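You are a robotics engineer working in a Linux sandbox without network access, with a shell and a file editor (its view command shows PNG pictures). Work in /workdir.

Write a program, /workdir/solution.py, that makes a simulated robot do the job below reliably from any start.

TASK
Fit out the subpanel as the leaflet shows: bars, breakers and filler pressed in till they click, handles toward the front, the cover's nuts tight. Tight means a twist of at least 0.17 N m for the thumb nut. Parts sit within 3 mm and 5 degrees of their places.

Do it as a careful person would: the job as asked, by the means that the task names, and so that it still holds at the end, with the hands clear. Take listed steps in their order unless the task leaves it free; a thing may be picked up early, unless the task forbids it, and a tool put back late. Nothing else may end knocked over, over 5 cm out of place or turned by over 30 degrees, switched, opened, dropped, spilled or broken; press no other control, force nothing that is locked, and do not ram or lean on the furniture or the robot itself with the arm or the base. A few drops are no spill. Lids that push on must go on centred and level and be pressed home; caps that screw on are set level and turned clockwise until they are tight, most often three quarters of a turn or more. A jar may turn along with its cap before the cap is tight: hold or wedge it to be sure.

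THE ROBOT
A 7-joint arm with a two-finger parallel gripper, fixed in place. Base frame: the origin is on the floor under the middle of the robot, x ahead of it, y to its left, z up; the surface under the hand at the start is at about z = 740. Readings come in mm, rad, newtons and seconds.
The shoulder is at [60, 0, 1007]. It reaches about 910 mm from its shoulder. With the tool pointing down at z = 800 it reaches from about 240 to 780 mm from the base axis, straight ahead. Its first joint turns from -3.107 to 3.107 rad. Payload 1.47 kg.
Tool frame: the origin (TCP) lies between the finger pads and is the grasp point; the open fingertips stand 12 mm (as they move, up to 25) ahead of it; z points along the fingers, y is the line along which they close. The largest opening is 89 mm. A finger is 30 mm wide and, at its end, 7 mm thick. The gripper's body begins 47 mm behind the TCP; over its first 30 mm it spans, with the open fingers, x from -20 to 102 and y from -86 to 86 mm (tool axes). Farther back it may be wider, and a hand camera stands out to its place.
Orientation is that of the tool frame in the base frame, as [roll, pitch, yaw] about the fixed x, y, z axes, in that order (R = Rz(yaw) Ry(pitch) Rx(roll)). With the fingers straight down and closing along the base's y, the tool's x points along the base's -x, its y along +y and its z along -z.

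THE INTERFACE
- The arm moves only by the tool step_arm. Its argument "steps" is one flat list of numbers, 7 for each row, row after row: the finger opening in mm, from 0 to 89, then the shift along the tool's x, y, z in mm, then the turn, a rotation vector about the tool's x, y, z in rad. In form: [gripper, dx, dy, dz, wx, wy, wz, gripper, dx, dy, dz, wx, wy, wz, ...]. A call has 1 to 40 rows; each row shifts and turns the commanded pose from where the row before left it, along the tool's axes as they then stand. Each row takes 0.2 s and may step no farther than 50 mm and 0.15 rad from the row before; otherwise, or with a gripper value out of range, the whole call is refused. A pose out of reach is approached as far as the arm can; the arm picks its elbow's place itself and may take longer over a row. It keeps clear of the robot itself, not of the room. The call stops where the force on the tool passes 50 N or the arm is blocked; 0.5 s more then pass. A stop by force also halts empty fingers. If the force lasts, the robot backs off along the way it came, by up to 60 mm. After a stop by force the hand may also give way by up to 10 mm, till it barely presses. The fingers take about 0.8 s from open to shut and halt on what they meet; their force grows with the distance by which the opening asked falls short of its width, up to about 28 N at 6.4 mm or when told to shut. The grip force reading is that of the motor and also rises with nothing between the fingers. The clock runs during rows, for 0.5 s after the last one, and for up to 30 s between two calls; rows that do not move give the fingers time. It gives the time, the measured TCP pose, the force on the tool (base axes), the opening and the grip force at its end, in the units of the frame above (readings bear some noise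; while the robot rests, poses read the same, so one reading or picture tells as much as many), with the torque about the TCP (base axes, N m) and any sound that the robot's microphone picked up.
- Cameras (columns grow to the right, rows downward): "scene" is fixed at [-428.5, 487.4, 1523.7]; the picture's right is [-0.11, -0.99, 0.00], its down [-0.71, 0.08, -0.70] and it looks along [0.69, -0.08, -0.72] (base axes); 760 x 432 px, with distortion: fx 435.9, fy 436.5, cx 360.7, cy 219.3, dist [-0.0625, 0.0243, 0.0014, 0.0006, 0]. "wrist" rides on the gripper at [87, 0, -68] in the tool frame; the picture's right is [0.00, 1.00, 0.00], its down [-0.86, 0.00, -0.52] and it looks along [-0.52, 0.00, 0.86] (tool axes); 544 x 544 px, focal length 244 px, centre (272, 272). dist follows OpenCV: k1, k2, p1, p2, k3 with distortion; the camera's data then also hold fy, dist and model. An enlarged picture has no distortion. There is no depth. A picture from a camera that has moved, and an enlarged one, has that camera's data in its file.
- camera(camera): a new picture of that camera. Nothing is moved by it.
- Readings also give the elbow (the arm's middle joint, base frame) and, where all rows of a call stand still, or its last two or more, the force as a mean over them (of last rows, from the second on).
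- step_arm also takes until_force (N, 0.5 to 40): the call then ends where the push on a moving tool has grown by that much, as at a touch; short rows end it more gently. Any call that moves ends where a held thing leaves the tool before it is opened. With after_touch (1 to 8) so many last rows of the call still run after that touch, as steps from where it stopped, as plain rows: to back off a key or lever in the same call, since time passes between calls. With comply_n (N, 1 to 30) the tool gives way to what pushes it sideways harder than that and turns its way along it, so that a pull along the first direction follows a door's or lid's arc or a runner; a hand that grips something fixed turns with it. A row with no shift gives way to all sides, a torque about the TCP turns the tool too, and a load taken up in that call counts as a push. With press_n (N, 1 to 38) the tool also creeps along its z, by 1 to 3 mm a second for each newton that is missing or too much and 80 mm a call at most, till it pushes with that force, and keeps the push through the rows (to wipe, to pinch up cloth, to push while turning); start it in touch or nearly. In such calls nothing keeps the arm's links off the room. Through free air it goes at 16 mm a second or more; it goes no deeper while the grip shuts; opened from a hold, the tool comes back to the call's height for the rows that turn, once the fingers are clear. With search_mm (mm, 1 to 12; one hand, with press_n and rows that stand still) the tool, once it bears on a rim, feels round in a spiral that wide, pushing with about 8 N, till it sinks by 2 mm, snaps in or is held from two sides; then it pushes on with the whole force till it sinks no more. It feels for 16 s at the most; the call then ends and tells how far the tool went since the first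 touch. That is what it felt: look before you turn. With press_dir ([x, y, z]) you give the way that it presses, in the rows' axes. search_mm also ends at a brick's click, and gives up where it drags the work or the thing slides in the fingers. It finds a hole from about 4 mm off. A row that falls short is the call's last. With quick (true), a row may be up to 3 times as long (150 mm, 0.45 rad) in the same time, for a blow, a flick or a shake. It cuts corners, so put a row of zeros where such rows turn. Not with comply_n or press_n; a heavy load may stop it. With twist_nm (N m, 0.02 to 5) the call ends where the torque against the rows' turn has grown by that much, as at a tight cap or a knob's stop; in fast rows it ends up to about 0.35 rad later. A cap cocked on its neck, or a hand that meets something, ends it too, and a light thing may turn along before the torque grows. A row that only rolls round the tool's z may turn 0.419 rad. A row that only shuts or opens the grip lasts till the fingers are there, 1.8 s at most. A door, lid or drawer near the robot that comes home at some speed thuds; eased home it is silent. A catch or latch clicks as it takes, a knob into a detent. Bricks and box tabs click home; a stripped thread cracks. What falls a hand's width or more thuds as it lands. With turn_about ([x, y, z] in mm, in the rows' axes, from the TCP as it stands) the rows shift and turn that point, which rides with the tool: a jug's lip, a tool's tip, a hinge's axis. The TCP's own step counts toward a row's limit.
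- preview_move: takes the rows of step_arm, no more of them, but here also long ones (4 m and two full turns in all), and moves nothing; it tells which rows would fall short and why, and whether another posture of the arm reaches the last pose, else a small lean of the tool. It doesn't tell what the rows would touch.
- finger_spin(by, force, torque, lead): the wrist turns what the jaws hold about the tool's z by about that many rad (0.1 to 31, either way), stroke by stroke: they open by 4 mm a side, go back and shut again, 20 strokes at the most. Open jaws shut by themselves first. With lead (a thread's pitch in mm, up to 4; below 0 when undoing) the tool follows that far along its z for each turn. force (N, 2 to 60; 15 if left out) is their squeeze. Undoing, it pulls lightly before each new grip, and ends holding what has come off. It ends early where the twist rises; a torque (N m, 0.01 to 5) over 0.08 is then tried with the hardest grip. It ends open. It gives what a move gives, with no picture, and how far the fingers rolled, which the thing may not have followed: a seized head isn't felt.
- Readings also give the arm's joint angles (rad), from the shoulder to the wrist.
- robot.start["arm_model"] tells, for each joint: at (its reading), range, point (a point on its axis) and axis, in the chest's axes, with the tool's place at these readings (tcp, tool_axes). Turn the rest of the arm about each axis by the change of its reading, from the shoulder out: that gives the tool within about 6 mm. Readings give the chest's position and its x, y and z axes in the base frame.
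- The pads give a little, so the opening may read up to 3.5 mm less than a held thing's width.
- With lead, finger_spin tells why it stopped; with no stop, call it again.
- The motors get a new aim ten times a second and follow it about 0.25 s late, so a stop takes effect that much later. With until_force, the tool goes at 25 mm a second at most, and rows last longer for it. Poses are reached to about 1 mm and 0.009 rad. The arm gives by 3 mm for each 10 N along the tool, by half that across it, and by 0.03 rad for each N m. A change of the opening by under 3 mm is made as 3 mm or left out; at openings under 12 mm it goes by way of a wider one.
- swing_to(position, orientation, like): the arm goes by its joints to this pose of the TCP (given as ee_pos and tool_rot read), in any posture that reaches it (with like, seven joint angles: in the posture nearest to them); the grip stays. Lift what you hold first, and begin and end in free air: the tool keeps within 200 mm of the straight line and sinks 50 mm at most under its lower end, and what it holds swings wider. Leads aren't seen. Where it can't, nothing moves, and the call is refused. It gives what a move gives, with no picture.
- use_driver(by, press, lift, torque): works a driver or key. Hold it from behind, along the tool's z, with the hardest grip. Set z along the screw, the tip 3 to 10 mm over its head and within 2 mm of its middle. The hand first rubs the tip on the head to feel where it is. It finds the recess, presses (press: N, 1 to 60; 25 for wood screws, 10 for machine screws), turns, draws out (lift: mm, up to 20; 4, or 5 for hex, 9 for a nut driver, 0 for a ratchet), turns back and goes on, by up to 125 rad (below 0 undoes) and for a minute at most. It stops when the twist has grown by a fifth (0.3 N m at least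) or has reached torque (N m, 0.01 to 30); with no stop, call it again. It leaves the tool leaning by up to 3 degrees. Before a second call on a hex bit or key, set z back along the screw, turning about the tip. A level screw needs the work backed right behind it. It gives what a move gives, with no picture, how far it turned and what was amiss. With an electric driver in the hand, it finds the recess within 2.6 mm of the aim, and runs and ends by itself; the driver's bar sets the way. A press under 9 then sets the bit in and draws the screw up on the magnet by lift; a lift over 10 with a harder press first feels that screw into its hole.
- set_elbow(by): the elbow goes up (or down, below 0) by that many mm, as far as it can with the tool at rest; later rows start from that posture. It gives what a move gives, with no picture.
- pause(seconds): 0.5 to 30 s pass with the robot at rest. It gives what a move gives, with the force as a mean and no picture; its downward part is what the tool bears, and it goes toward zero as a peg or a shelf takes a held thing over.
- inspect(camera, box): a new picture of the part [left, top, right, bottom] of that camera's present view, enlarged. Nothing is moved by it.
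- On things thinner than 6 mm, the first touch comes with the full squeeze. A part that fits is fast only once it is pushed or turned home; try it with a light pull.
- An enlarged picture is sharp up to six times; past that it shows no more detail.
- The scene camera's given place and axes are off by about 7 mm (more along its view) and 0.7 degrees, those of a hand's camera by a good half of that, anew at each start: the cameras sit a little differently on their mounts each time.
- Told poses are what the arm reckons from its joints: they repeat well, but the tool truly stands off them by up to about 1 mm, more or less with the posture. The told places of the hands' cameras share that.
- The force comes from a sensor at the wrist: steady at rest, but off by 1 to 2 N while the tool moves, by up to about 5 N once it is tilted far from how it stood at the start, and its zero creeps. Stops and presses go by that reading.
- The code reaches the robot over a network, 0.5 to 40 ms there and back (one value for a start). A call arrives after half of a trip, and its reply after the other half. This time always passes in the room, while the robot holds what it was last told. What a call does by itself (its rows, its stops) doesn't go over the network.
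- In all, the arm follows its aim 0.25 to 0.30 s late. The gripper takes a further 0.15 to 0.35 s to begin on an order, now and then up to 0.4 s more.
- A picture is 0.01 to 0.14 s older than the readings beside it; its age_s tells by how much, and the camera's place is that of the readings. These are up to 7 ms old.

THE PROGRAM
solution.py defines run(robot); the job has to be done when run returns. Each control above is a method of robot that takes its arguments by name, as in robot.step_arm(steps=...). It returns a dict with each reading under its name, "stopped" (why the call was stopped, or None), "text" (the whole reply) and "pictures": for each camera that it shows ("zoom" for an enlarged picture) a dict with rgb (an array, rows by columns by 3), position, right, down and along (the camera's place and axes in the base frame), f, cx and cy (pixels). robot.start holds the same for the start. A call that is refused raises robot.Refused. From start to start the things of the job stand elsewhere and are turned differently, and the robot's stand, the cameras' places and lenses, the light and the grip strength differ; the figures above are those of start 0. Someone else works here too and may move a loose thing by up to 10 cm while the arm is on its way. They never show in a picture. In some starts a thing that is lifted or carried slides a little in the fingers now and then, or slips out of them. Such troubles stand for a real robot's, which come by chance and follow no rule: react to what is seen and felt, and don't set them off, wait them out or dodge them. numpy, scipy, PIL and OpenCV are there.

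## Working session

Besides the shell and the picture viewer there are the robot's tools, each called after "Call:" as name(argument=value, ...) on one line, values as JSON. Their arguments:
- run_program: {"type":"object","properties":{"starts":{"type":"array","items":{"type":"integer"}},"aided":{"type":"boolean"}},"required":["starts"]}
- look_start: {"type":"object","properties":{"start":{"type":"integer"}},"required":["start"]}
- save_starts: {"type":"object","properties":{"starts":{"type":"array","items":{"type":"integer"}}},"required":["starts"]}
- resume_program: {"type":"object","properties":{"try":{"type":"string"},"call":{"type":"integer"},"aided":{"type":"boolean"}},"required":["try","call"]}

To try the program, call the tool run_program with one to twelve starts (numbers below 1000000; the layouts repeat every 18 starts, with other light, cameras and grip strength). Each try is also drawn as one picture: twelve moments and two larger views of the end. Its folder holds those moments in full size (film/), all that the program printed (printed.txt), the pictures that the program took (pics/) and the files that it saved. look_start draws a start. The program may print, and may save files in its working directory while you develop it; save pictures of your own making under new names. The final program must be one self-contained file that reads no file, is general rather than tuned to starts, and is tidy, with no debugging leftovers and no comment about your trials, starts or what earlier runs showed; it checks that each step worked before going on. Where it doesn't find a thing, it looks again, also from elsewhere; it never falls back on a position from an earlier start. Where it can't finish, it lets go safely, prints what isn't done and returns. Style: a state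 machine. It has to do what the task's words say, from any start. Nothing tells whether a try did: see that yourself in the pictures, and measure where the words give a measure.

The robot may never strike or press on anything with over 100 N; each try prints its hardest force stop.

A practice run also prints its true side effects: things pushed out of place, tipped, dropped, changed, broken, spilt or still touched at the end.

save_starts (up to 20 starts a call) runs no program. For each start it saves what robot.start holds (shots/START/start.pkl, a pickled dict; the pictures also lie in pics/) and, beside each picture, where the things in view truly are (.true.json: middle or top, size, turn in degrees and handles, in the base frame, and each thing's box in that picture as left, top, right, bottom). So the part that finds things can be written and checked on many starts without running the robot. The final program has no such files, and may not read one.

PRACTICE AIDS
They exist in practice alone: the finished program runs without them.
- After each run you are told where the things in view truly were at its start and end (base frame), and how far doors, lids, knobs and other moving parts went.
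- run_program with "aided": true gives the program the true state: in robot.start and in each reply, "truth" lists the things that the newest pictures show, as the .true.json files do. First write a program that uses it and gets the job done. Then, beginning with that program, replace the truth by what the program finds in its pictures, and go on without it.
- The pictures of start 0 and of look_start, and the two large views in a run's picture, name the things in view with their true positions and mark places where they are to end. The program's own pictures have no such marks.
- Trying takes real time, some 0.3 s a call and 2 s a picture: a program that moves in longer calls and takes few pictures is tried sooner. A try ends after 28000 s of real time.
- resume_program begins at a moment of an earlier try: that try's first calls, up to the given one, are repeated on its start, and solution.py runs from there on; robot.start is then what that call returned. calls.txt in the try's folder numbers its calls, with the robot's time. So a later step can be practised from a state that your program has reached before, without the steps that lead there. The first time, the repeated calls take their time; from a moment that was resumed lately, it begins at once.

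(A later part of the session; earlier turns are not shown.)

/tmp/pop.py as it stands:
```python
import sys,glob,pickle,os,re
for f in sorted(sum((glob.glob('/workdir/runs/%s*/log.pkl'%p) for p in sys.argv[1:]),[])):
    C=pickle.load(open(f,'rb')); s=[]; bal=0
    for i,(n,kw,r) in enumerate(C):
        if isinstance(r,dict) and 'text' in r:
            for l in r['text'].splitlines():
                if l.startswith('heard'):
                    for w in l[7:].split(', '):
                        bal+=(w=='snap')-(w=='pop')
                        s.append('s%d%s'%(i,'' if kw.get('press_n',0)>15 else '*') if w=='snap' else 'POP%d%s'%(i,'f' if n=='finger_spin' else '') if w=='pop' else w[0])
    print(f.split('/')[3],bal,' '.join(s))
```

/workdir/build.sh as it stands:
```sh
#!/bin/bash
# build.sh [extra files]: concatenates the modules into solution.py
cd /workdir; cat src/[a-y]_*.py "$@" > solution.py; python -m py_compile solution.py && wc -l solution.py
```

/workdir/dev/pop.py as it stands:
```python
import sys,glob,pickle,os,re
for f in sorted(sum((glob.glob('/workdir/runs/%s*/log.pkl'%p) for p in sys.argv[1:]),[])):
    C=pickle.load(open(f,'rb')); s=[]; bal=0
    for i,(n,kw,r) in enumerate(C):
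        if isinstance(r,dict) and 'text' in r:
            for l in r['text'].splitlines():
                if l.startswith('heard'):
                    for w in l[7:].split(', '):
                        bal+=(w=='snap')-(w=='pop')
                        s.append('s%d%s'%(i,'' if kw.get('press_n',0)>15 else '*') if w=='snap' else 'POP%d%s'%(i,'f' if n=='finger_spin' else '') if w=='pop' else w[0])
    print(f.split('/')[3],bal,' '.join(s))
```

```bash
cd /workdir; for s in 3 12; do cut -c1-200 runs/041_start$s/dbg.txt | grep -E "seek|back|plan"; done; cat dev/rests.py
```

```text
[82] back [0.89 0.   0.45]
[126]   seek ['filler plate'] [(np.float64(0.82), array([ 694., -106.,  750.]), array([-0.06,  0.01,  1.  ])), (np.float64(0.81), array([ 694., -106.,  750.]), array([ 0.06, -0.02,  1.  ]))]
[126] back [0.89 0.   0.45]
[169]   seek ['filler plate'] [(np.float64(0.71), array([ 693., -113.,  754.]), array([ 0.89, -0.01,  0.46])), (np.float64(0.7), array([ 693., -113.,  754.]), array([-0.89,  0.01,  0.46]))]
[169] back [ 0.8 -0.  -0.6]
[207]   seek ['filler plate'] [(np.float64(0.56), array([ 694., -114.,  748.]), array([-0.84,  0.  , -0.55])), (np.float64(0.54), array([ 694., -114.,  748.]), array([ 0.84, -0.  , -0.55]))]
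[207] plan filler plate (array([ 524., -128.,   10.]), array([-0.89, -0.  ,  0.45])) from [ 521.02 -119.68    7.1 ] lean [0, -60] 52 66 False
[251]   seek ['filler plate'] [(np.float64(0.75), array([ 692., -116.,  754.]), array([0.89, 0.01, 0.46])), (np.float64(0.74), array([ 692., -116.,  754.]), array([-0.89, -0.01,  0.46]))]
[251] plan filler plate (array([ 520., -120.,    0.]), array([0., 0., 1.])) from [ 520.95 -122.44   13.12] lean [-40, 7] 52 66 False
[281] plan filler plate final from [ 520.94 -121.54    9.49] lean [0, 0] 6 20 False
[82] back [-0.89  0.    0.45]
[126]   seek ['filler plate'] [(np.float64(0.81), array([ 375., -504.,  753.]), array([ 0.89, -0.  ,  0.46])), (np.float64(0.8), array([ 375., -504.,  753.]), array([-0.89,  0.  ,  0.46]))]
[126] back [ 0.8  0.  -0.6]
[168]   seek ['filler plate'] [(np.float64(0.67), array([ 371., -507.,  749.]), array([-0.8 ,  0.01, -0.59])), (np.float64(0.63), array([ 371., -507.,  749.]), array([ 0.8 , -0.02, -0.59]))]
[168] plan filler plate (array([ 509., -113.,   10.]), array([-0.89,  0.  ,  0.45])) from [ 507.79 -109.86    8.08] lean [0, -63] 52 66 False
[211]   seek ['filler plate'] [(np.float64(0.85), array([ 375., -504.,  754.]), array([0.89, 0.01, 0.46])), (np.float64(0.83), array([ 375., -504.,  754.]), array([-0.89, -0.01,  0.46]))]
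[211] plan filler plate (array([ 505., -105.,    0.]), array([ 0., -0.,  1.])) from [ 505.01 -105.4    13.  ] lean [-40, 7] 52 66 False
[237] plan filler plate final from [ 505.57 -105.91    9.25] lean [0, 0] 6 20 False
"""Follows the planner's moves from every stable rest of each kind, with ideal toppling."""
exec(open('/workdir/dev/lib.py').read())
def com(shape):
    v=np.array([p.hull.volume for p in shape.pieces]); c=np.array([p.corners.mean(0) for p in shape.pieces]); return v@c/v.sum()
def solid_corners(kind):
    c=SHAPES[kind].corners.copy()
    if kind=='filler plate': c[c[:,2]<0.1,:2]*=(9.8/11.5,19.8/21.5)
    return c
def topple(kind,T):
    c=solid_corners(kind)-com(SHAPES[kind]); R=T[:3,:3]
    h=lambda R:-(c@R[2]).min()
    for step in (0.02,0.004,0.001):
        while True:
            opts=[turn(level(a)*step)[:3,:3]@R for a in np.arange(0,360,7.5)*DEG]; b=min(opts,key=h)
            if h(b)>h(R)-1e-5: break
            R=b
    return R
def stable(kind):
    rng=np.random.default_rng(0); ups=[]; c=solid_corners(kind)-com(SHAPES[kind])
    hull=ConvexHull(c)
    for e in np.unique(hull.equations.round(4),axis=0):
        p=-e[:3]*e[3]
        if (hull.equations[:,:3]@p+hull.equations[:,3]).max()<1e-2:
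            u=-e[:3]
            if kind=='thumb nut' and any(abs(u[2]-w[2])<0.02 for w in ups): continue
            ups.append(u)
    return ups
def follow(pl,task,up,yaw,spot):
    kind=task.kind; R=Rotation.align_vectors([EZ],[up])[0].as_matrix()
    th=squared(Thing(kind,flat(*apply(pl.panel,spot)[:2],pl.room.floor,yaw)@rested(kind,pose(rotation=R))),pl.room.floor)
    pl.room.loose=[th]; out=[]
    for i in range(7):
        m=pl.plan(th,task)
        if not m: return out+['STUCK']
        if m.rest is None: return out+['ok']
        R=topple(kind,m.goal); mid=apply(m.goal,th.shape.middle)
        th.pose=squared(Thing(kind,flat(*mid[:2],pl.room.floor,0)@rested(kind,pose(rotation=R))),pl.room.floor).pose
        out.append((round(np.degrees(np.arccos(m.goal[2,2].clip(-1,1)))),round(np.degrees(np.arccos(th.pose[2,2].clip(-1,1))))))
    return out+['LOOP']
if __name__=='__main__':
    f=sorted(glob.glob(f'/workdir/runs/{sys.argv[1]}/plan*.pkl'),key=lambda f:int(f.split('plan')[-1][:-4]))[-1]
    pl,_,_=loadplan(sys.argv[1],int(f.split('plan')[-1][:-4])); pl.room.fixed=pl.room.fixed[:1]
    for i in map(int,sys.argv[2:]):
        task=TASKS[i]
        for up in stable(task.kind):
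            t=time.time(); print(task.kind,up.round(2),[follow(pl,task,up,y,(300,-60,0)) for y in (0.3,2.0)],round(time.time()-t),flush=True)
```

```bash
cd /workdir; timeout 500 python dev/rests.py 031_start40 11
```

```text
filler plate [1. 0. 0.] [[(63, 66), (28, 0), 'ok'], [(63, 66), (0, 0), 'ok']] 4
filler plate [ 0.92 -0.    0.4 ] [[(15, 0), 'ok'], [(0, 0), 'ok']] 2
filler plate [ 0.81  0.   -0.59] [[(63, 66), (0, 0), 'ok'], [(63, 66), (0, 0), 'ok']] 4
filler plate [-0.  1. -0.] [[(38, 0), 'ok'], [(21, 0), 'ok']] 2
filler plate [-0.    0.72 -0.7 ] [[(38, 0), 'ok'], [(38, 0), 'ok']] 1
filler plate [0. 0. 1.] [['ok'], ['ok']] 0
filler plate [-0. -0. -1.] [[(127, 126), (63, 66), (0, 0), 'ok'], [(127, 126), (63, 66), (0, 0), 'ok']] 7
filler plate [ 0.   -0.72 -0.7 ] [[(38, 0), 'ok'], [(38, 0), 'ok']] 1
filler plate [ 0. -1.  0.] [[(38, 0), 'ok'], [(38, 0), 'ok']] 2
filler plate [-0.81  0.   -0.59] [[(63, 66), (0, 0), 'ok'], [(63, 66), (0, 0), 'ok']] 4
filler plate [-0.92 -0.    0.4 ] [[(28, 0), 'ok'], [(15, 0), 'ok']] 2
filler plate [-1.  0. -0.] [[(63, 66), (0, 0), 'ok'], [(63, 66), (28, 0), 'ok']] 4
```

```bash
cd /workdir; ./build.sh dev/log.py; rm -rf /tmp/src_v9; cp -r src /tmp/src_v9; df -h /workdir | tail -1; du -sh runs
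```

```text
2461 solution.py
/dev/vda        252G   15G   67G  19% /
14G	runs
```

Call:
run_program(starts=[62,63,64,65,66,67,68,69])

```text
start 62: the program ran to its end; ended at 1456 s after 943 calls; force stops 0; side effects: none; picture: runs/042_start62/film.png
truly, at the start (base frame, mm): panel cover middle [145.0, 633.0, 769.0], turned -135.0 degrees; terminal bar middle [211.0, 360.0, 745.0], turned -58.0 degrees; terminal bar middle [290.0, 295.0, 745.0], turned 40.0 degrees; double breaker middle [709.0, 263.0, 774.0], turned -28.0 degrees; arc fault breaker middle [485.0, 248.0, 774.0], turned -42.0 degrees; single breaker middle [650.0, 328.0, 774.0], turned -61.0 degrees; ground fault breaker middle [620.0, 170.0, 774.0], turned -77.0 degrees; single breaker middle [573.0, 223.0, 774.0], turned -52.0 degrees; arc fault breaker middle [541.0, 342.0, 752.0], turned -12.0 degrees; filler plate middle [722.0, 95.0, 750.0], turned -15.0 degrees; thumb nut middle [305.0, 244.0, 747.0], turned -79.0 degrees; thumb nut middle [470.0, 139.0, 747.0], turned -31.0 degrees
truly, at the end (base frame, mm): panel cover middle [375.0, 446.0, 821.0], turned -45.0 degrees; double breaker middle [339.0, 518.0, 796.0], turned -45.0 degrees; arc fault breaker middle [366.0, 491.0, 796.0], turned -45.0 degrees; single breaker middle [420.0, 437.0, 796.0], turned -45.0 degrees; ground fault breaker middle [402.0, 455.0, 796.0], turned -45.0 degrees; single breaker middle [384.0, 473.0, 796.0], turned -45.0 degrees; arc fault breaker middle [438.0, 419.0, 796.0], turned -45.0 degrees; filler plate middle [457.0, 401.0, 817.0], turned -45.0 degrees; thumb nut middle [281.0, 525.0, 819.0], turned -139.0 degrees; thumb nut middle [455.0, 351.0, 819.0],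 turned -36.0 degrees; subpanel leaflet middle [436.0, 749.0, 873.0], turned -41.0 degrees
The subpanel is fitted out.
cpu 50 calls 944 pics 148

start 63: the program ran to its end; ended at 1395 s after 958 calls; force stops 0; side effects: none; picture: runs/042_start63/film.png
truly, at the start (base frame, mm): panel cover middle [617.0, 410.0, 769.0], turned 12.0 degrees; terminal bar middle [445.0, 208.0, 745.0], turned 45.0 degrees; terminal bar middle [472.0, 56.0, 745.0], turned -87.0 degrees; double breaker middle [729.0, -232.0, 774.0], turned -98.0 degrees; arc fault breaker middle [594.0, -55.0, 774.0], turned -88.0 degrees; single breaker middle [748.0, -140.0, 774.0], turned -92.0 degrees; ground fault breaker middle [579.0, -249.0, 774.0], turned -64.0 degrees; single breaker middle [610.0, -130.0, 774.0], turned -59.0 degrees; arc fault breaker middle [745.0, -49.0, 774.0], turned -106.0 degrees; filler plate middle [445.0, -176.0, 750.0], turned -14.0 degrees; thumb nut middle [464.0, -27.0, 747.0], turned -73.0 degrees; thumb nut middle [532.0, -177.0, 747.0], turned -155.0 degrees
truly, at the end (base frame, mm): panel cover middle [631.0, 151.0, 821.0], turned -90.0 degrees; double breaker middle [656.0, 226.0, 796.0], turned -90.0 degrees; arc fault breaker middle [656.0, 188.0, 796.0], turned -90.0 degrees; single breaker middle [656.0, 112.0, 796.0], turned -90.0 degrees; ground fault breaker middle [656.0, 138.0, 796.0], turned -90.0 degrees; single breaker middle [656.0, 163.0, 796.0], turned -90.0 degrees; arc fault breaker middle [656.0, 87.0, 796.0], turned -90.0 degrees; filler plate middle [657.0, 61.0, 817.0], turned 90.0 degrees; thumb nut middle [620.0, 273.0, 819.0], turned 26.0 degrees; thumb nut middle [620.0, 27.0, 819.0],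 turned -162.0 degrees; subpanel leaflet middle [921.0, 251.0, 873.0], turned -93.0 degrees
The subpanel is fitted out.
cpu 45 calls 959 pics 142

start 64: the program ran to its end; ended at 1321 s after 897 calls; force stops 0; side effects: none; picture: runs/042_start64/film.png
truly, at the start (base frame, mm): panel cover middle [82.0, 605.0, 769.0], turned 115.0 degrees; terminal bar middle [188.0, 325.0, 745.0], turned -113.0 degrees; terminal bar middle [231.0, 232.0, 749.0], turned -65.0 degrees; double breaker middle [698.0, 142.0, 765.0], turned 94.0 degrees; arc fault breaker middle [455.0, 220.0, 774.0], turned -58.0 degrees; single breaker middle [606.0, 212.0, 752.0], turned -25.0 degrees; ground fault breaker middle [573.0, 98.0, 774.0], turned -23.0 degrees; single breaker middle [500.0, 132.0, 774.0], turned -74.0 degrees; arc fault breaker middle [527.0, 299.0, 774.0], turned -60.0 degrees; filler plate middle [505.0, -7.0, 750.0], turned 73.0 degrees; thumb nut middle [340.0, 152.0, 747.0], turned -53.0 degrees; thumb nut middle [404.0, 165.0, 747.0], turned -33.0 degrees
truly, at the end (base frame, mm): panel cover middle [339.0, 410.0, 821.0], turned -45.0 degrees; double breaker middle [304.0, 482.0, 796.0], turned -45.0 degrees; arc fault breaker middle [331.0, 455.0, 796.0], turned -45.0 degrees; single breaker middle [385.0, 402.0, 796.0], turned -45.0 degrees; ground fault breaker middle [367.0, 420.0, 796.0], turned -45.0 degrees; single breaker middle [349.0, 437.0, 796.0], turned -45.0 degrees; arc fault breaker middle [403.0, 384.0, 796.0], turned -45.0 degrees; filler plate middle [421.0, 365.0, 817.0], turned 135.0 degrees; thumb nut middle [245.0, 490.0, 819.0], turned -151.0 degrees; thumb nut middle [419.0, 316.0, 819.0], turned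 174.0 degrees; subpanel leaflet middle [445.0, 682.0, 873.0], turned -41.0 degrees
The subpanel is fitted out.
cpu 30 calls 898 pics 142

start 65: the program ran to its end; ended at 1392 s after 921 calls; force stops 0; side effects: none; picture: runs/042_start65/film.png
truly, at the start (base frame, mm): panel cover middle [145.0, 704.0, 769.0], turned -135.0 degrees; terminal bar middle [191.0, 468.0, 745.0], turned -127.0 degrees; terminal bar middle [324.0, 313.0, 745.0], turned -113.0 degrees; double breaker middle [704.0, 311.0, 774.0], turned -45.0 degrees; arc fault breaker middle [509.0, 319.0, 774.0], turned -20.0 degrees; single breaker middle [625.0, 351.0, 774.0], turned -58.0 degrees; ground fault breaker middle [485.0, 150.0, 774.0], turned -50.0 degrees; single breaker middle [546.0, 230.0, 774.0], turned -80.0 degrees; arc fault breaker middle [577.0, 386.0, 774.0], turned -60.0 degrees; filler plate middle [389.0, 215.0, 750.0], turned 63.0 degrees; thumb nut middle [437.0, 279.0, 747.0], turned -57.0 degrees; thumb nut middle [449.0, 222.0, 747.0], turned -49.0 degrees
truly, at the end (base frame, mm): panel cover middle [375.0, 517.0, 821.0], turned -45.0 degrees; double breaker middle [339.0, 588.0, 796.0], turned -45.0 degrees; arc fault breaker middle [366.0, 562.0, 796.0], turned -45.0 degrees; single breaker middle [420.0, 508.0, 796.0], turned -45.0 degrees; ground fault breaker middle [402.0, 526.0, 796.0], turned -45.0 degrees; single breaker middle [384.0, 544.0, 796.0], turned -45.0 degrees; arc fault breaker middle [438.0, 490.0, 796.0], turned -45.0 degrees; filler plate middle [457.0, 472.0, 817.0], turned 135.0 degrees; thumb nut middle [455.0, 422.0, 819.0], turned 19.0 degrees; thumb nut middle [281.0, 596.0, 819.0], turned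 3.0 degrees; subpanel leaflet middle [527.0, 818.0, 873.0], turned -54.0 degrees
The subpanel is fitted out.
cpu 38 calls 922 pics 135

start 66: the program ran to its end; ended at 2664 s after 1882 calls; force stops 0; side effects: none; picture: runs/042_start66/film.png
truly, at the start (base frame, mm): panel cover middle [464.0, 307.0, 769.0], turned 9.0 degrees; terminal bar middle [343.0, 96.0, 745.0], turned -85.0 degrees; terminal bar middle [292.0, -15.0, 745.0], turned -37.0 degrees; double breaker middle [548.0, -400.0, 774.0], turned -104.0 degrees; arc fault breaker middle [408.0, -221.0, 774.0], turned -51.0 degrees; single breaker middle [526.0, -313.0, 774.0], turned -104.0 degrees; ground fault breaker middle [425.0, -400.0, 774.0], turned -86.0 degrees; single breaker middle [365.0, -312.0, 774.0], turned -99.0 degrees; arc fault breaker middle [520.0, -244.0, 774.0], turned -81.0 degrees; filler plate middle [279.0, -382.0, 750.0], turned -159.0 degrees; thumb nut middle [289.0, -103.0, 747.0], turned -101.0 degrees; thumb nut middle [322.0, -187.0, 747.0], turned -113.0 degrees
truly, at the end (base frame, mm): panel cover middle [479.0, -1.0, 821.0], turned -90.0 degrees; double breaker middle [506.0, 76.0, 796.0], turned -90.0 degrees; arc fault breaker middle [506.0, 38.0, 796.0], turned -90.0 degrees; single breaker middle [506.0, -38.0, 796.0], turned -90.0 degrees; ground fault breaker middle [506.0, -13.0, 796.0], turned -90.0 degrees; single breaker middle [506.0, 13.0, 796.0], turned -90.0 degrees; arc fault breaker middle [506.0, -63.0, 796.0], turned -90.0 degrees; filler plate middle [505.0, -91.0, 817.0], turned -91.0 degrees; thumb nut middle [470.0, 123.0, 819.0], turned -62.0 degrees; thumb nut middle [470.0, -123.0, 819.0],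 turned -133.0 degrees; subpanel leaflet middle [786.0, 130.0, 873.0], turned -102.0 degrees
Not done: filler in slot 8
cpu 157 calls 1883 pics 349

start 67: the program ran to its end; ended at 1539 s after 1011 calls; force stops 0; side effects: none; picture: runs/042_start67/film.png
truly, at the start (base frame, mm): panel cover middle [251.0, 598.0, 769.0], turned -135.0 degrees; terminal bar middle [365.0, 311.0, 749.0], turned -26.0 degrees; terminal bar middle [423.0, 212.0, 745.0], turned 102.0 degrees; double breaker middle [848.0, 198.0, 774.0], turned -57.0 degrees; arc fault breaker middle [581.0, 236.0, 752.0], turned -69.0 degrees; single breaker middle [747.0, 289.0, 774.0], turned -35.0 degrees; ground fault breaker middle [698.0, 143.0, 774.0], turned -53.0 degrees; single breaker middle [604.0, 146.0, 774.0], turned -43.0 degrees; arc fault breaker middle [679.0, 339.0, 774.0], turned -45.0 degrees; filler plate middle [733.0, 62.0, 750.0], turned 28.0 degrees; thumb nut middle [660.0, 199.0, 747.0], turned -67.0 degrees; thumb nut middle [555.0, 62.0, 747.0], turned 128.0 degrees
truly, at the end (base frame, mm): panel cover middle [481.0, 410.0, 821.0], turned -45.0 degrees; double breaker middle [445.0, 482.0, 796.0], turned -45.0 degrees; arc fault breaker middle [544.0, 384.0, 796.0], turned -45.0 degrees; single breaker middle [526.0, 402.0, 796.0], turned -45.0 degrees; ground fault breaker middle [508.0, 420.0, 796.0], turned -45.0 degrees; single breaker middle [490.0, 437.0, 796.0], turned -45.0 degrees; arc fault breaker middle [472.0, 455.0, 796.0], turned -45.0 degrees; filler plate middle [563.0, 365.0, 817.0], turned 135.0 degrees; thumb nut middle [561.0, 316.0, 819.0], turned -61.0 degrees; thumb nut middle [387.0, 490.0, 819.0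], turned 136.0 degrees; subpanel leaflet middle [568.0, 730.0, 873.0], turned -33.0 degrees
The subpanel is fitted out.
cpu 65 calls 1012 pics 149

start 68: the program ran to its end; ended at 1220 s after 802 calls; force stops 0; side effects: none; picture: runs/042_start68/film.png
truly, at the start (base frame, mm): panel cover middle [145.0, 704.0, 769.0], turned -135.0 degrees; terminal bar middle [158.0, 450.0, 749.0], turned -75.0 degrees; terminal bar middle [336.0, 304.0, 745.0], turned -129.0 degrees; double breaker middle [697.0, 233.0, 774.0], turned -32.0 degrees; arc fault breaker middle [478.0, 300.0, 774.0], turned -52.0 degrees; single breaker middle [646.0, 380.0, 774.0], turned -48.0 degrees; ground fault breaker middle [491.0, 164.0, 774.0], turned -37.0 degrees; single breaker middle [576.0, 243.0, 774.0], turned -33.0 degrees; arc fault breaker middle [573.0, 406.0, 774.0], turned -17.0 degrees; filler plate middle [455.0, 340.0, 750.0], turned -51.0 degrees; thumb nut middle [385.0, 235.0, 747.0], turned 38.0 degrees; thumb nut middle [444.0, 230.0, 747.0], turned -57.0 degrees
truly, at the end (base frame, mm): panel cover middle [374.0, 516.0, 821.0], turned -45.0 degrees; double breaker middle [339.0, 588.0, 796.0], turned -45.0 degrees; arc fault breaker middle [366.0, 562.0, 796.0], turned -45.0 degrees; single breaker middle [420.0, 508.0, 796.0], turned -45.0 degrees; ground fault breaker middle [402.0, 526.0, 796.0], turned -45.0 degrees; single breaker middle [384.0, 544.0, 796.0], turned -45.0 degrees; arc fault breaker middle [438.0, 490.0, 796.0], turned -45.0 degrees; filler plate middle [455.0, 471.0, 817.0], turned -45.0 degrees; thumb nut middle [281.0, 596.0, 819.0], turned 58.0 degrees; thumb nut middle [455.0, 422.0, 819.0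], turned -49.0 degrees; subpanel leaflet middle [458.0, 827.0, 873.0], turned -31.0 degrees
The subpanel is fitted out.
cpu 26 calls 803 pics 126

start 69: the program ran to its end; ended at 1356 s after 886 calls; force stops 0; side effects: none; picture: runs/042_start69/film.png
truly, at the start (base frame, mm): panel cover middle [145.0, 633.0, 769.0], turned -135.0 degrees; terminal bar middle [226.0, 346.0, 749.0], turned -72.0 degrees; terminal bar middle [317.0, 290.0, 749.0], turned -47.0 degrees; double breaker middle [722.0, 250.0, 765.0], turned -84.0 degrees; arc fault breaker middle [454.0, 239.0, 774.0], turned -56.0 degrees; single breaker middle [645.0, 336.0, 774.0], turned -47.0 degrees; ground fault breaker middle [507.0, 87.0, 774.0], turned -15.0 degrees; single breaker middle [564.0, 199.0, 752.0], turned -44.0 degrees; arc fault breaker middle [608.0, 374.0, 774.0], turned -36.0 degrees; filler plate middle [580.0, 31.0, 750.0], turned -169.0 degrees; thumb nut middle [357.0, 211.0, 747.0], turned 29.0 degrees; thumb nut middle [384.0, 157.0, 747.0], turned 44.0 degrees
truly, at the end (base frame, mm): panel cover middle [374.0, 447.0, 821.0], turned -45.0 degrees; double breaker middle [339.0, 518.0, 796.0], turned -45.0 degrees; arc fault breaker middle [366.0, 491.0, 796.0], turned -45.0 degrees; single breaker middle [384.0, 473.0, 796.0], turned -46.0 degrees; ground fault breaker middle [402.0, 455.0, 796.0], turned -45.0 degrees; single breaker middle [420.0, 437.0, 796.0], turned -45.0 degrees; arc fault breaker middle [438.0, 419.0, 796.0], turned -45.0 degrees; filler plate middle [457.0, 402.0, 817.0], turned -45.0 degrees; thumb nut middle [455.0, 351.0, 819.0], turned 40.0 degrees; thumb nut middle [281.0, 525.0, 819.0],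 turned 71.0 degrees; subpanel leaflet middle [516.0, 730.0, 873.0], turned -43.0 degrees
The subpanel is fitted out.
cpu 35 calls 887 pics 138
```

```bash
cd /workdir; python dev/pop.py 042; for s in 62 63 64 65 66 67 68 69; do echo "== $s"; grep -E "Setback" runs/042_start$s/dbg.txt | cut -c1-130 | head -8; done; awk '/Done: right thumb/{f=1} f' runs/042_start66/dbg.txt | cut -c1-200 | head -70
```

```text
042_start62 9 s156 s232 s280 s334 s478 s529 s589 s650 s926
042_start63 9 s158 s255 s336 s380 s435 s491 s550 s651 s941
042_start64 9 s102 s177 s306 s362 s422 s475 s528 s611 s880
042_start65 9 s133 s262 s340 s387 s440 s497 s549 s616 s904
042_start66 9 s175 s281 s338 s392 s444 s494 s547 s604 s915 POP986 s1023 POP1097 s1133 POP1205 s1244 POP1318 s1353 POP1424 s1464
042_start67 9 s132 s231 s319 s400 s522 s572 s628 s717 s994
042_start68 9 s100 s174 s225 s276 s323 s374 s423 s487 s785
042_start69 9 s103 s171 s264 s316 s362 s420 s476 s567 s869
== 62
[364] Setback in take: the hand met something on its way to the arc fault breaker
== 63
== 64
[240] Setback in take: the fingers did not close on the thing as they should
== 65
== 66
[16] Setback in find_box: the box is not in sight
[932] Setback in check: the filler in slot 8 does not sit in its place
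[1040] Setback in check: the filler in slot 8 does not sit in its place
[1150] Setback in check: the filler in slot 8 does not sit in its place
[1261] Setback in check: the filler in slot 8 does not sit in its place
[1370] Setback in check: the filler in slot 8 does not sit in its place
[1481] Setback in check: the filler in slot 8 does not sit in its place
[1535] Setback in lift: the filler plate did not come up
== 67
== 68
== 69
[882] Done: right thumb nut
[889] study filler plate [0. 0. 1.] [ 0.28 -0.26 -0.58] 0.62 [0.91]
[889] plan filler plate final from [ 382.23 -200.87    8.86] lean [0, 0] 6 20 False
[892]   hover [ 0.1  -0.24 -0.09] 0.8 126 [-0.99  0.02 -0.06  2.29  0.    0.83  0.15]
[901]   take [-0.66 -0.06  0.27] [-0.41  0.    0.14] 5.9 [-0.5 -0.3  0.4] [-1.06  0.25  0.01  2.35 -0.    0.54  0.16]
[902]   inland [95.78 -2.53 -0.  ]
[903]   carry 106 2 [ 0.7 -0.1  0.   0.2  0.  -0.  -0.5]
[907]   slide 0.7
[912]   line [-0.52 -0.15 17.77] [-0.1 -0.  -0.3] [-0.2  0.4  0. ]
[913]   bears [-1.71  0.43  0.07] [-2.3 -1.7  1.2] 8
[914]   press 22 8 0 [ 90.59  26.98 105.31] [-12.4  -1.1  22.1] 5.9
[915]   press 29 9 0 [ 90.79  26.58 104.51] [-16.6  -1.8  28.5] 5.9
[932]   check [-1.12 -3.18 -1.49] 0.52 448
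[932] Setback in check: the filler in slot 8 does not sit in its place
[961] survey 9 2 0 of 1 ['filler plate']
[974]   seek ['filler plate'] [(np.float64(0.46), array([505., -92., 816.]), array([0.06, 0.02, 1.  ])), (np.float64(0.45), array([505., -92., 816.]), array([0.06, 0.02, 1.  ]))]
[975] plan filler plate (array([325., -60.,   0.]), array([-0., -0.,  1.])) from [91.99 25.49 74.91] lean [0, -1] 6 14 False
[978]   hover [ 0.13  1.59 -0.03] 0.6 93 [-0.2  -0.01 -0.04  2.12  0.06  1.04 -0.27]
[985]   take [-0.33 -0.15  0.16] [3.64 2.27 4.75] 6.5 [-1.   0.1 -0.3] [-0.18  0.14 -0.04  2.25  0.08  0.76 -0.27]
[986]   carry 106 2 [-0.5  0.1 -0.  -0.1 -0.1 -0.   0. ]
[990]   set down -1.4761951851854747 [-1.1 -0.6  0.1] [-0.7   0.36 -0.03  2.2   0.04  0.57 -0.24]
[1001] study filler plate [-0. -0.  1.] [ 0.55 -0.61 -0.65] 0.53 [0.91]
[1001] plan filler plate final from [325.61 -59.45   9.15] lean [0, 0] 6 20 False
[1004]   hover [-0.5   0.12 -0.11] 0.74 126 [-0.68  0.16 -0.05  2.12  0.01  0.87 -0.22]
[1011]   take [-0.16  0.42 -0.21] [-1.59  0.    2.06] 5.9 [-0.9 -0.3  0.1] [-0.72  0.36 -0.01  2.18  0.01  0.6  -0.22]
[1012]   carry 106 2 [ 0.5 -0.1 -0.   0.1 -0.  -0.   0. ]
[1016]   slide 2.3
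[1021]   line [ 0.24 -0.2  17.61] [0.4 0.3 0.5] [0.2 0.1 0.2]
[1022]   bears [-1.64  0.98  0.91] [-2.4 -2.3  0. ] 9
[1023]   press 22 10 1 [ 90.99  25.48 104.21] [-14.3  -2.   18.7] 5.9
[1040]   check [-1.11 -3.29 -1.81] 0.53 448
[1040] Setback in check: the filler in slot 8 does not sit in its place
[1069] survey 9 2 0 of 1 ['filler plate']
[1082]   seek ['filler plate'] [(np.float64(0.42), array([505., -92., 815.]), array([0.04, 0.03, 1.  ])), (np.float64(0.4), array([505., -91., 817.]), array([-0.06,  0.01,  1.  ]))]
[1083] plan filler plate (array([325., -60.,   0.]), array([-0., -0.,  1.])) from [92.14 25.42 74.4 ] lean [0, 1] 6 14 False
[1086]   hover [-0.3   1.07  0.  ] 0.54 77 [-0.13 -0.02 -0.1   2.13  0.04  1.03  2.91]
[1096]   take [ 0.26 -0.42 -0.22] [-3.77  5.32 -9.47] 6.5 [-1.3  1.2  0.2] [-0.24  0.14  0.02  2.27  0.04  0.74  2.89]
[1097]   carry 106 2 [-0.6  0.1  0.  -0.1 -0.  -0.  -0.5]
[1101]   set down -1.9974796946690958 [-1.1 -0.5  0.6] [-0.74  0.35 -0.    2.21  0.04  0.55  2.37]
[1112] study filler plate [-0. -0.  1.] [ 1.16 -0.29 -0.57] 0.5 [0.91]
[1112] plan filler plate final from [325.29 -58.84   9.23] lean [0, 0] 6 20 False
[1115]   hover [-0.11  0.1  -0.07] 0.7 126 [-0.73  0.16  0.    2.12 -0.    0.86 -0.74]
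[1120]   take [-0.94  0.29 -0.12] [-1.59 -3.    0.84] 5.9 [-1.  -0.4  0.5] [-0.73  0.36 -0.01  2.18  0.01  0.6  -0.74]
[1121]   carry 106 2 [ 0.5 -0.1 -0.   0.1 -0.  -0.   0.5]
[1125]   slide 1.0
[1130]   line [ 0.17 -0.64 18.36] [-0.1  0.2  0.4] [-0.   0.3  0.2]
[1131]   bears [-1.33  0.54  2.16] [-2.6 -2.5 -0.2] 10
[1132]   press 22 10 2 [ 90.49  26.98 105.51] [-12.6  -1.3  21.7] 5.9
[1133]   press 29 11 2 [ 90.89  26.38 104.61] [-16.6  -1.2  28.8] 5.9
[1150]   check [-1.1  -3.27 -1.74] 0.51 448
[1150] Setback in check: the filler in slot 8 does not sit in its place
[1179] survey 9 2 0 of 1 ['filler plate']
[1192]   seek ['filler plate'] [(np.float64(0.42), array([505., -92., 816.]), array([0.05, 0.01, 1.  ])), (np.float64(0.42), array([505., -92., 815.]), array([0.05, 0.01, 1.  ]))]
[1193] plan filler plate (array([325., -60.,   0.]), array([-0., -0.,  1.])) from [92.03 25.36 74.85] lean [0, 1] 6 14 False
[1196]   hover [0.05 0.76 0.05] 0.56 93 [-0.15 -0.01 -0.09  2.13  0.05  1.04  2.89]
[1204]   take [ 0.32 -0.8   0.28] [-1.22  5.17 -3.36] 6.5 [-0.9  2.4 -0.4] [-0.14  0.14 -0.09  2.26  0.09  0.75  2.86]
[1205]   carry 106 2 [-0.6  0.1  0.  -0.1 -0.  -0.  -0.5]
[1209]   set down -1.6936667265555343 [-1.1 -0.4 -0.2] [-0.74  0.36 -0.    2.2   0.02  0.58  2.38]
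[1220] study filler plate [-0. -0.  1.] [-0.44 -1.89 -0.74] 0.51 [0.91]
[1220] plan filler plate final from [326.89 -60.44   9.06] lean [0, 0] 6 20 False
[1223]   hover [-0.09  0.11 -0.12] 0.71 126 [-0.75  0.16  0.01  2.11 -0.    0.87 -0.73]
[1232]   take [-0.04 -0.82  0.3 ] [-6.6  -4.99  4.15] 5.9 [-0.9 -0.2 -0.1] [-0.75  0.36  0.01  2.18  0.01  0.61 -0.75]
[1233]   carry 106 2 [ 0.5 -0.1 -0.   0.1 -0.  -0.   0.6]
[1237]   slide 2.0
[1242]   line [ 0.15 -0.32 17.94] [0.  0.  0.2] [-0.1  0.1  0.1]
[1243]   bears [-0.15  0.07  0.44] [-0.8 -0.1  0.5] 11
[1244]   press 22 12 3 [ 91.09  25.78 104.71] [-13.3  -0.5  22.9] 5.9
[1261]   check [-1.17 -2.79 -1.55] 0.5 448
[1261] Setback in check: the filler in slot 8 does not sit in its place
[1290] survey 9 2 0 of 1 ['filler plate']
```

```bash
cd /workdir; head -5 runs/042_start66/dbg.txt | cut -c1-200; grep -E "check|bears" runs/042_start66/dbg.txt | head -28 | cut -c1-120; for d in runs/042_* runs/03[014]_*; do echo $d $(grep calibrated $d/dbg.txt | cut -c1-120) "|" $(grep "check" $d/dbg.txt | tail -1); done
```

```text
[16] Setback in find_box: the box is not in sight
[51] calibrated [479.93  -0.1  740.69 -90.  ] [ 0.86 -1.32  7.88] 0.6830262062275456 9
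[92] survey 9 2 12 of 12 []
[100] study terminal bar [0. 1. 0.] [ 0.5  -0.01  0.14] 0.7 [0.97, 0.03]
[100] plan terminal bar (array([524., -97.,   5.]), array([-0.,  1.,  0.])) from [  14.64 -187.53    4.27] lean [-10, -10] 18 32 False
[173]   bears [ 0.12 -0.62  0.91] [-0.3 -0.1  0.3] 0
[192]   check [ 0.24 -0.03 -0.19] 0.81 589
[280]   bears [0.09 0.21 0.42] [-0.2 -0.6  0.9] 1
[298]   check [0.31 0.37 0.64] 0.8 602
[335]   bears [ 0.02 -0.15  6.14] [-0.3 -0.2 -2.1] 2
[355]   check [-0.45  1.21 -0.67] 0.36 1241
[391]   bears [-0.35  0.39  0.15] [-0.7 -0.1  0.5] 3
[409]   check [-0.26 -0.11 -0.95] 0.64 882
[443]   bears [-0.05  0.1   0.21] [-1.1  0.   0.4] 4
[461]   check [-0.41 -0.36 -0.79] 0.61 986
[493]   bears [0.26 0.01 0.53] [-0.6  0.   0.6] 5
[511]   check [-0.47  0.76 -0.61] 0.37 660
[546]   bears [-0.33  0.14 -0.17] [-0.4  0.2  0.6] 6
[564]   check [-0.25 -0.16 -0.74] 0.69 802
[593]   bears [-1.22  0.14  7.96] [-0.6  0.   0. ] 7
[619]   check [-0.16 -0.2   0.95] 0.48 586
[649]   bears [ 0.59 -0.08 -0.54] [-0.9  0.2 -1. ] 8
[666]   check [-0.5  -1.07 -0.78] 0.73 1815
[723]   bears [-0.48 -0.94  5.34] [ 0.1 -0.2  1.1] 8
[784]   check [ 0.37 -1.06 -0.66] 0.64 308
[807]   bears [-0.77  0.45  5.24] [-0.1  0.2  0.8] 8
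[882]   check [ 0.15  0.9  -0.77] 0.66 293
[913]   bears [-1.71  0.43  0.07] [-2.3 -1.7  1.2] 8
[932]   check [-1.12 -3.18 -1.49] 0.52 448
[932] Setback in check: the filler in slot 8 does not sit in its place
[1022]   bears [-1.64  0.98  0.91] [-2.4 -2.3  0. ] 9
[1040]   check [-1.11 -3.29 -1.81] 0.53 448
[1040] Setback in check: the filler in slot 8 does not sit in its place
runs/042_start62 [34] calibrated [375.18 445.67 739.73 -45.02] [ 1.44 -0.24 -8.86] 0.6466607912145633 9 | [943] check [ 0.14 -0.08 -0.36] 0.5 407
runs/042_start63 [31] calibrated [630.46 151.59 739.57 -89.7 ] [-1.42 2.8 4.14] 1.034405952220026 9 | [958] check [ 0.37 0.65 -1.41] 0.5 408
runs/042_start64 [34] calibrated [339.15 410.43 740.1 -44.91] [-2.57 -0.69 -0.07] 0.6695977253807537 9 | [897] check [ 0.12 -0.61 -0.84] 0.58 417
runs/042_start65 [31] calibrated [374.71 516.04 740.05 -45.01] [ 1.99 -0.65 -1.69] 0.60342605008274 9 | [921] check [ 0.49 -0.99 -1.64] 0.49 417
runs/042_start66 [51] calibrated [479.93 -0.1 740.69 -90. ] [ 0.86 -1.32 7.88] 0.6830262062275456 9 | [1481] Setback in check: the filler in slot 8 does not sit in its place
runs/042_start67 [34] calibrated [480.4 408.38 740.33 -45.03] [ 1.02 2.27 -6.74] 0.6207908636420412 9 | [1011] check [ 0.34 -0.53 -0.62] 0.5 430
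runs/042_start68 [31] calibrated [374.6 515.89 740.6 -44.92] [2.41 0.46 1.44] 0.5375085894249824 9 | [802] check [-0.96 -0.53 -0.44] 0.58 418
runs/042_start69 [34] calibrated [376.09 446.36 740.2 -44.97] [ 0.59 -4.71 0.86] 1.0436176219129256 9 | [886] check [ 0.29 -0.04 -2.1 ] 0.47 403
runs/030_start40 [31] calibrated [374.57 516.12 740.42 -44.86] [ 0.07 0.45 -5.53] 0.5452056616823605 9 | [956] check [ 0.79 -0.6 -0.73] 0.5 410
runs/030_start41 [31] calibrated [409.01 339.47 740.83 -44.86] [-0.3 -3.69 -2.51] 0.6443556063779257 9 | [946] check [-0.33 0.26 -0.68] 0.58 420
runs/030_start42 [31] calibrated [480.76 410.28 739.99 -44.99] [ 1.29 2.97 -3.4 ] 0.5158651650771007 9 | [1056] check [ 0.38 0.04 -0.61] 0.5 430
runs/030_start43 [31] calibrated [445.53 374.72 740.66 -44.97] [-1.11 -2.24 -1.42] 0.5332780894385414 9 | [868] check [ 1.31 -1.93 -1.54] 0.52 441
runs/030_start44 [34] calibrated [375.01 444.36 740.9 -45.11] [0.23 1.62 2.69] 0.840221797349954 9 | [969] check [-0.56 -0.57 -0.62] 0.52 407
runs/030_start45 [31] calibrated [629.49 149.89 740.25 -89.99] [-1.4 -1.45 -0.74] 0.5772817553642484 9 | [965] check [-0.3 -0.48 -0.74] 0.52 408
runs/030_start46 [34] calibrated [339.3 410.24 740.78 -44.98] [ 4.95 -0.35 -1.99] 0.6239576924893663 9 | [855] check [ 0.63 -0.87 -0.71] 0.52 414
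runs/030_start47 [31] calibrated [374.35 516.45 739.74 -44.94] [-1.74 1.28 2.68] 0.5903879518939981 9 | [887] check [ 0.76 -0.63 -0.83] 0.54 409
runs/031_start40 [31] calibrated [374.64 516.25 739.75 -44.91] [-0.09 0.4 -4.88] 0.5324871025642937 9 | [1340] check [-0.69 0.1 -0.57] 0.53 408
runs/031_start45 [31] calibrated [629.58 149.88 740.26 -89.99] [-1.31 -1.4 -0.78] 0.4851265712592027 9 | [953] check [-0.92 -1.06 -0.41] 0.54 415
runs/031_start48 [34] calibrated [479.62 0.25 740.49 -89.97] [-5.49 0.25 3.28] 0.5129989801110075 9 | [891] check [-0.09 -0.73 -0.57] 0.54 438
runs/031_start49 [34] calibrated [479.36 409.6 741.46 -44.98] [-2.42 0.42 1.92] 0.6153970769880961 9 | [1009] check [-0.61 -0.37 -0.55] 0.48 427
runs/031_start50 [31] calibrated [374.94 516.79 740.57 -44.99] [-0.54 -1.2 1.48] 0.6884659670378873 9 | [855] check [ 1.32 -1.5 -0.67] 0.5 430
runs/031_start51 [31] calibrated [375.56 445.51 740.49 -44.98] [-3.03 -2.08 -2.51] 0.6931731155503902 9 | [1028] check [ 0.48 -1.54 -0.57] 0.48 425
runs/031_start52 [34] calibrated [445.34 374.55 740.22 -45.06] [ 2.79 0.96 -1.69] 0.5465574890907563 9 | [985] check [ 1.76 -1.86 -0.93] 0.47 441
runs/031_start53 [34] calibrated [374.33 515.98 740.37 -45.03] [ 0.85 -1.33 9.29] 0.5687634558249351 9 | [861] check [ 0.64 -1.89 -1.02] 0.58 419
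runs/034_start58 [34] calibrated [374.69 515.92 739.9 -44.99] [3.72 4.24 2.58] 0.6080953583230266 9 | [1000] check [-0.04 0.66 -0.68] 0.52 408
runs/034_start61 [34] calibrated [445.65 374.79 740.07 -45.02] [-0.24 0.89 -8.04] 0.6396863841512924 9 | [883] check [ 1.08 -0.61 -0.14] 0.5 440
```

```bash
cd /workdir; sed -n 75,310p src/c_vision.py
```

```text
    def hand_mask(self, margin=4.0):
        """Where the hand hides the view; the margin is in mm at the fingertips."""
        return self.hand <= margin

    def shows(self, shape, T, points, others=(), margin=3.0):
        """Which points of a shape at T are in the picture and hidden by nothing."""
        placed = apply(T, points)
        pixels = self.project(placed)
        shown = self.inside(pixels)
        column, row = np.round(pixels[shown]).astype(int).T
        shown[shown] = self.hand[row, column] > margin
        for solid, where in [(shape, T), *others]:
            to_solid = inverse(where)
            if shown.any():
                shown[shown] = ~solid.hides(apply(to_solid, self.camera[:3, 3]), apply(to_solid, placed[shown]))
        return shown


def sample(image, pixels, border=0):
    """The image's values at an array of pixels (rows x columns x 2)."""
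    pixels = pixels.astype(np.float32)
    return cv2.remap(image, pixels[..., 0], pixels[..., 1], cv2.INTER_LINEAR,
                     borderMode=cv2.BORDER_CONSTANT, borderValue=(border,) * 3)


def plan_grid(frame, xs, ys, cell, z=0.0):
    """Base-frame points of a raster that lies level in frame; columns run along x."""
    x, y = np.meshgrid(np.arange(*xs, cell), np.arange(*ys, cell))
    return apply(frame, np.stack([x, y, np.full_like(x, z, dtype=float)], -1))


# ---------------------------------------------------------------- fitting a shape to edges

class EdgeFit:
    """Finds the numbers x for which a shape's edges lie on the edges in some views.

    place(x, view) gives the shape's pose in that view's camera frame; x starts at 0, and
    spread is how far each number is expected to be off."""

    STEP = 0.5

    def __init__(self, shape, views, place, spread, others=(), margin=3.0):
        self.shape, self.views, self.place, self.others = shape, views, place, others
        self.spread = np.asarray(spread, float)
        self.x = np.zeros(len(spread))
        self.margin = margin
        self.support = self.seen = 0.0
        self.information = np.eye(len(spread))

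    def visible(self, view, T):
        """The weight of each edge sample in this view, 0 where it is hidden, and its tone."""
        shape = self.shape
        sight = inverse(T)[:3, 3] - shape.points
        sight /= np.linalg.norm(sight, axis=1)[:, None]
        a, b = (sight * shape.left).sum(1), (sight * shape.right).sum(1)
        inner = shape.solid & (np.minimum(a, b) > 0.05)
        weights = shape.weights * np.where(inner, 0.5, 1.0) * (np.maximum(a, b) > np.where(shape.solid, 0.02, 0.25))
        facing = weights > 0
        weights[facing] *= view.shows(shape, view.camera @ T, shape.points[facing], self.others, self.margin)
        return weights, shape.tones * ~inner

    def measure(self, reach):
        """Edge strength across each visible sample, and how x moves the sample that way."""
        found = []
        n = int(reach / self.STEP) + 2
        for view in self.views:
            T = self.place(self.x, view)
            weights, tones = self.visible(view, T)
            i = np.flatnonzero(weights)
            if len(i) < 5:
                continue
            points = self.shape.points[i]
            local = apply(T, points)
            pixels = view.pixels(local)
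            along = view.pixels(apply(T, points + self.shape.tangents[i])) - pixels
            length = np.linalg.norm(along, axis=1)[:, None] + 1e-9
            across = along[:, ::-1] * (1, -1) / length
            scale = view.f / local[:, 2:]
            slopes = [((view.pixels(apply(self.place(self.x + d, view), points)) - pixels) * across / scale).sum(1)
                      for d in np.diag(self.spread * 1e-3)]
            line = pixels[:, None] + (across * scale)[:, None] * (np.arange(-n, n + 1) * self.STEP)[:, None]
            values = sum(sample(view.smooth, line + k * along[:, None]) for k in (-0.7, 0, 0.7))
            around = ndimage.uniform_filter1d(values.mean(2), 25, axis=1)[:, 1:-1] + 1
            rise = (values[:, 2:] - values[:, :-2]) * (np.maximum(1, 1.5 / scale) / around)[..., None]
            outward = ((view.pixels(apply(T, points + self.shape.outward[i])) - pixels) * across).sum(1)
            likely = rise.sum(2) * (outward * tones[i])[:, None] <= 0
            strength = np.linalg.norm(rise, axis=2) * likely * view.inside(line[:, 1:-1], 2)
            found.append((strength, np.array(slopes).T * 1e3, weights[i] * np.minimum(1, 2 * length / scale)[:, 0]))
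        return [np.concatenate(part) for part in zip(*found)] if found else None

    def search(self, axes, reach):
        """Tries a grid of changes, given in spreads as one list of values for each number."""
        found = self.measure(reach)
        if found is None:
            return self
        strength, slopes, weights = found
        every = slice(None, None, len(weights) // 600 + 1)
        merit = ndimage.maximum_filter1d(strength / (strength + 0.15), 3, axis=1)[every]
        merit = np.pad(merit * weights[every, None], ((0, 0), (1, 1)))
        axes = list(axes) + [[0]] * (len(self.x) - len(axes))
        grid = np.array(list(itertools.product(*axes)), np.float32)
        totals = []
        for chunk in np.array_split(grid, len(grid) // 2000 + 1):
            bins = np.rint(chunk @ slopes[every].T.astype(np.float32) / self.STEP).astype(int) + merit.shape[1] // 2
            totals.append(merit[np.arange(len(merit)), np.clip(bins, 0, merit.shape[1] - 1)].sum(1))
        self.x = self.x + grid[np.argmax(np.concatenate(totals))] * self.spread
        return self

    def refine(self, widths=(1.2, 0.8, 0.6, 0.5)):
        """Draws the samples to the nearest strong edges, within ever smaller widths."""
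        for width in widths:
            found = self.measure(3 * width + 0.5)
            if found is None:
                self.support = self.seen = 0.0
                break
            strength, slopes, weights = found
            before, here, after = strength[:, :-2], strength[:, 1:-1], strength[:, 2:]
            offsets = (np.arange(here.shape[1]) - here.shape[1] // 2) * self.STEP
            offsets = offsets + self.STEP * (after - before) / (2 * np.maximum(2 * here - before - after, 1e-6))
            merit = np.where((here >= before) & (here > after), here ** 2 / (here ** 2 + 0.08 ** 2), 0)
            change, rows = np.zeros(len(self.x)), np.arange(len(weights))
            for _ in range(5):
                miss = offsets - (slopes @ change)[:, None]
                pull = merit * np.exp(-0.5 * (miss / width) ** 2)
                best = (pull * np.sqrt(here)).argmax(1)
                w = weights * pull[rows, best] / width ** 2
                self.information = slopes.T @ (slopes * w[:, None]) + np.eye(len(change))
                change = np.linalg.solve(self.information, slopes.T @ (w * offsets[rows, best]) - self.x / self.spread)
            self.x = self.x + change * self.spread
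            self.seen = weights.sum()
            self.support = float(weights @ pull.max(1) / self.seen)
        return self


def steps(reach, step):
    return np.arange(-reach, reach + 1e-9, step)


def slide(T, shape, x):
    """T shifted along the bench, turned about the shape's middle and raised."""
    middle = apply(T, shape.middle)
    return flat(*(middle + (x[0], x[1], x[3])), x[2]) @ moved(T, -middle)


def fit_resting(shape, T, views, others=(), reach=5.0, lift=0.15):
    """The pose of a thing that rests near T, and the fit that gave it."""
    fit = EdgeFit(shape, views, lambda x, view: inverse(view.camera) @ slide(T, shape, x),
                  (reach, reach, reach / shape.radius, lift), others)
    if reach > 6:
        fit.search([steps(1, 0.125)] * 3, 2.4 * reach)
    fit.search([steps(min(1, 4 / reach), 0.8 / reach)] * 3 + [steps(1, 0.25) if lift > 1 else [0]], 10).refine()
    return slide(T, shape, fit.x), fit


def fit_free(shape, T, views, others=()):
    """The pose of a thing that lies near T at any angle, and the fit that gave it."""
    def place(x):
        return T @ shift(*shape.middle) @ twist(x) @ shift(*-shape.middle)

    spread = [3] * 3 + [4 / shape.radius] * 3
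    fit = EdgeFit(shape, views, lambda x, view: inverse(view.camera) @ place(x), spread, others)
    fit.refine((2.2, 1.6, 1.2, 0.8, 0.6, 0.5))
    return place(fit.x), fit


def fit_slide(shape, held, view):
    """How far a thing has slid down from its pose held in the tool's frame."""
    to_camera, down = inverse(view.camera) @ view.tool, -view.tool[2, :3]
    fit = EdgeFit(shape, [view], lambda x, _: to_camera @ moved(held, down * x[0] + EX * x[1]), (5, 0.7), margin=2.0)
    fit.search([np.arange(-0.2, 2, 0.1), steps(2, 1)], 12).refine()
    return fit.x[0] if fit.support > 0.4 else 0.0


# ---------------------------------------------------------------- finding the box

def spot_box(view):
    """The box's rough pose, by the dark pan, white strip and holders on its grey floor, and a score."""
    cell, half = 3.0, 56
    x, y = np.meshgrid(*[np.arange(-half, half + 1) * cell] * 2)
    points = plan_grid(shift(*view.camera[:2, 3]), both(600), both(600), cell, BENCH_Z + 18)
    pixels = view.project(points)
    light = sample(view.logs.mean(2), pixels, 4.5) - 4.5
    yellow = view.logs[..., 0] - view.logs[..., 2] > 0.4
    grey, wood = (sample(np.float32(~view.hand_mask() & mask), pixels) for mask in (~yellow, yellow))
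    best = (0.0, None)
    for yaw in np.arange(0, 360, 4) * DEG:
        u, v = x * np.cos(yaw) + y * np.sin(yaw), y * np.cos(yaw) - x * np.sin(yaw)
        pattern = np.zeros(x.shape, np.float32)
        pattern[(abs(u) < 108) & (v > -17) & (v < 69)] = -0.7
        pattern[(abs(u) < 102) & (v > -31) & (v < -18)] = 0.8
        pattern[(abs(abs(u) - HOLDER_X) < 45) & (abs(v - HOLDER_Y) < 9)] = -0.6
        floor = np.float32((abs(u) < 122) & (abs(v) < 78))
        apron = np.float32((abs(u) < 90) & (v > -140) & (v < -125))
        pattern = (pattern - pattern[floor > 0].mean()) * floor
        match, total, squares, greys, woods = (cv2.matchTemplate(a, b, cv2.TM_CCORR) for a, b in (
            (light, pattern), (light, floor), (light ** 2, floor), (grey, floor), (wood, apron)))
        variance = np.maximum(squares - total ** 2 / floor.sum(), 0.02 * floor.sum())
        score = match / np.sqrt(variance * (pattern ** 2).sum()) * (greys / floor.sum()) ** 2
        score *= np.minimum(1, 0.4 + woods / apron.sum())
        row, column = np.unravel_index(score.argmax(), score.shape)
        if score[row, column] > best[0]:
            best = (float(score[row, column]), flat(*points[row + half, column + half, :2], BENCH_Z, yaw))
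    return best[1], best[0]


def sight_box(near, view):
    """The box's pose in a view's camera frame, the weights of its errors, and the edges' support."""
    rough = inverse(view.camera) @ fit_resting(BOX, near, [view], reach=14, lift=5)[0]
    spread = np.array([4, 4, 4, 0.012, 0.012, 0.012])
    fit = EdgeFit(BOX, [view], lambda x, _: rough @ twist(x), spread, margin=6).refine((1.0, 0.7, 0.5))
    doubt = 10 * np.linalg.inv(fit.information) * np.outer(spread, spread) + np.diag([0.3] * 3 + [8e-4] * 3) ** 2
    return rough @ twist(fit.x), np.linalg.inv(np.linalg.cholesky(doubt)), fit.support


def calibrate(near, views):
    """The panel's pose, the camera's mount and the typical misfit, from views of the empty box."""
    sightings = [(view, *sight_box(near, view)) for view in views]
    sightings = [sighting for sighting in sightings if sighting[-1] > 0.45]
    if len(sightings) < 5:
        return near, np.eye(4), np.inf
    panel = flat(*near[:2, 3], BENCH_Z, heading(near[:3, 0]))
    spread = np.array([20, 20, 0.1, 1.5, 4, 4, 4, 0.007, 0.007, 0.007])

    def misses(x):
        found = [x / spread]
        for view, seen, weights, _ in sightings:
            miss = inverse(seen) @ inverse(view.tool @ CAMERA @ twist(x[4:])) @ slide(panel, BOX, x)
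            found.append(weights @ np.r_[miss[:3, 3], rotation_vector(miss)])
        return np.concatenate(found)

    x = least_squares(misses, np.zeros(len(spread)), x_scale=spread, loss='soft_l1', f_scale=1.5).x
    return slide(panel, BOX, x), twist(x[4:]), float(np.abs(misses(x)[len(x):]).mean())
```

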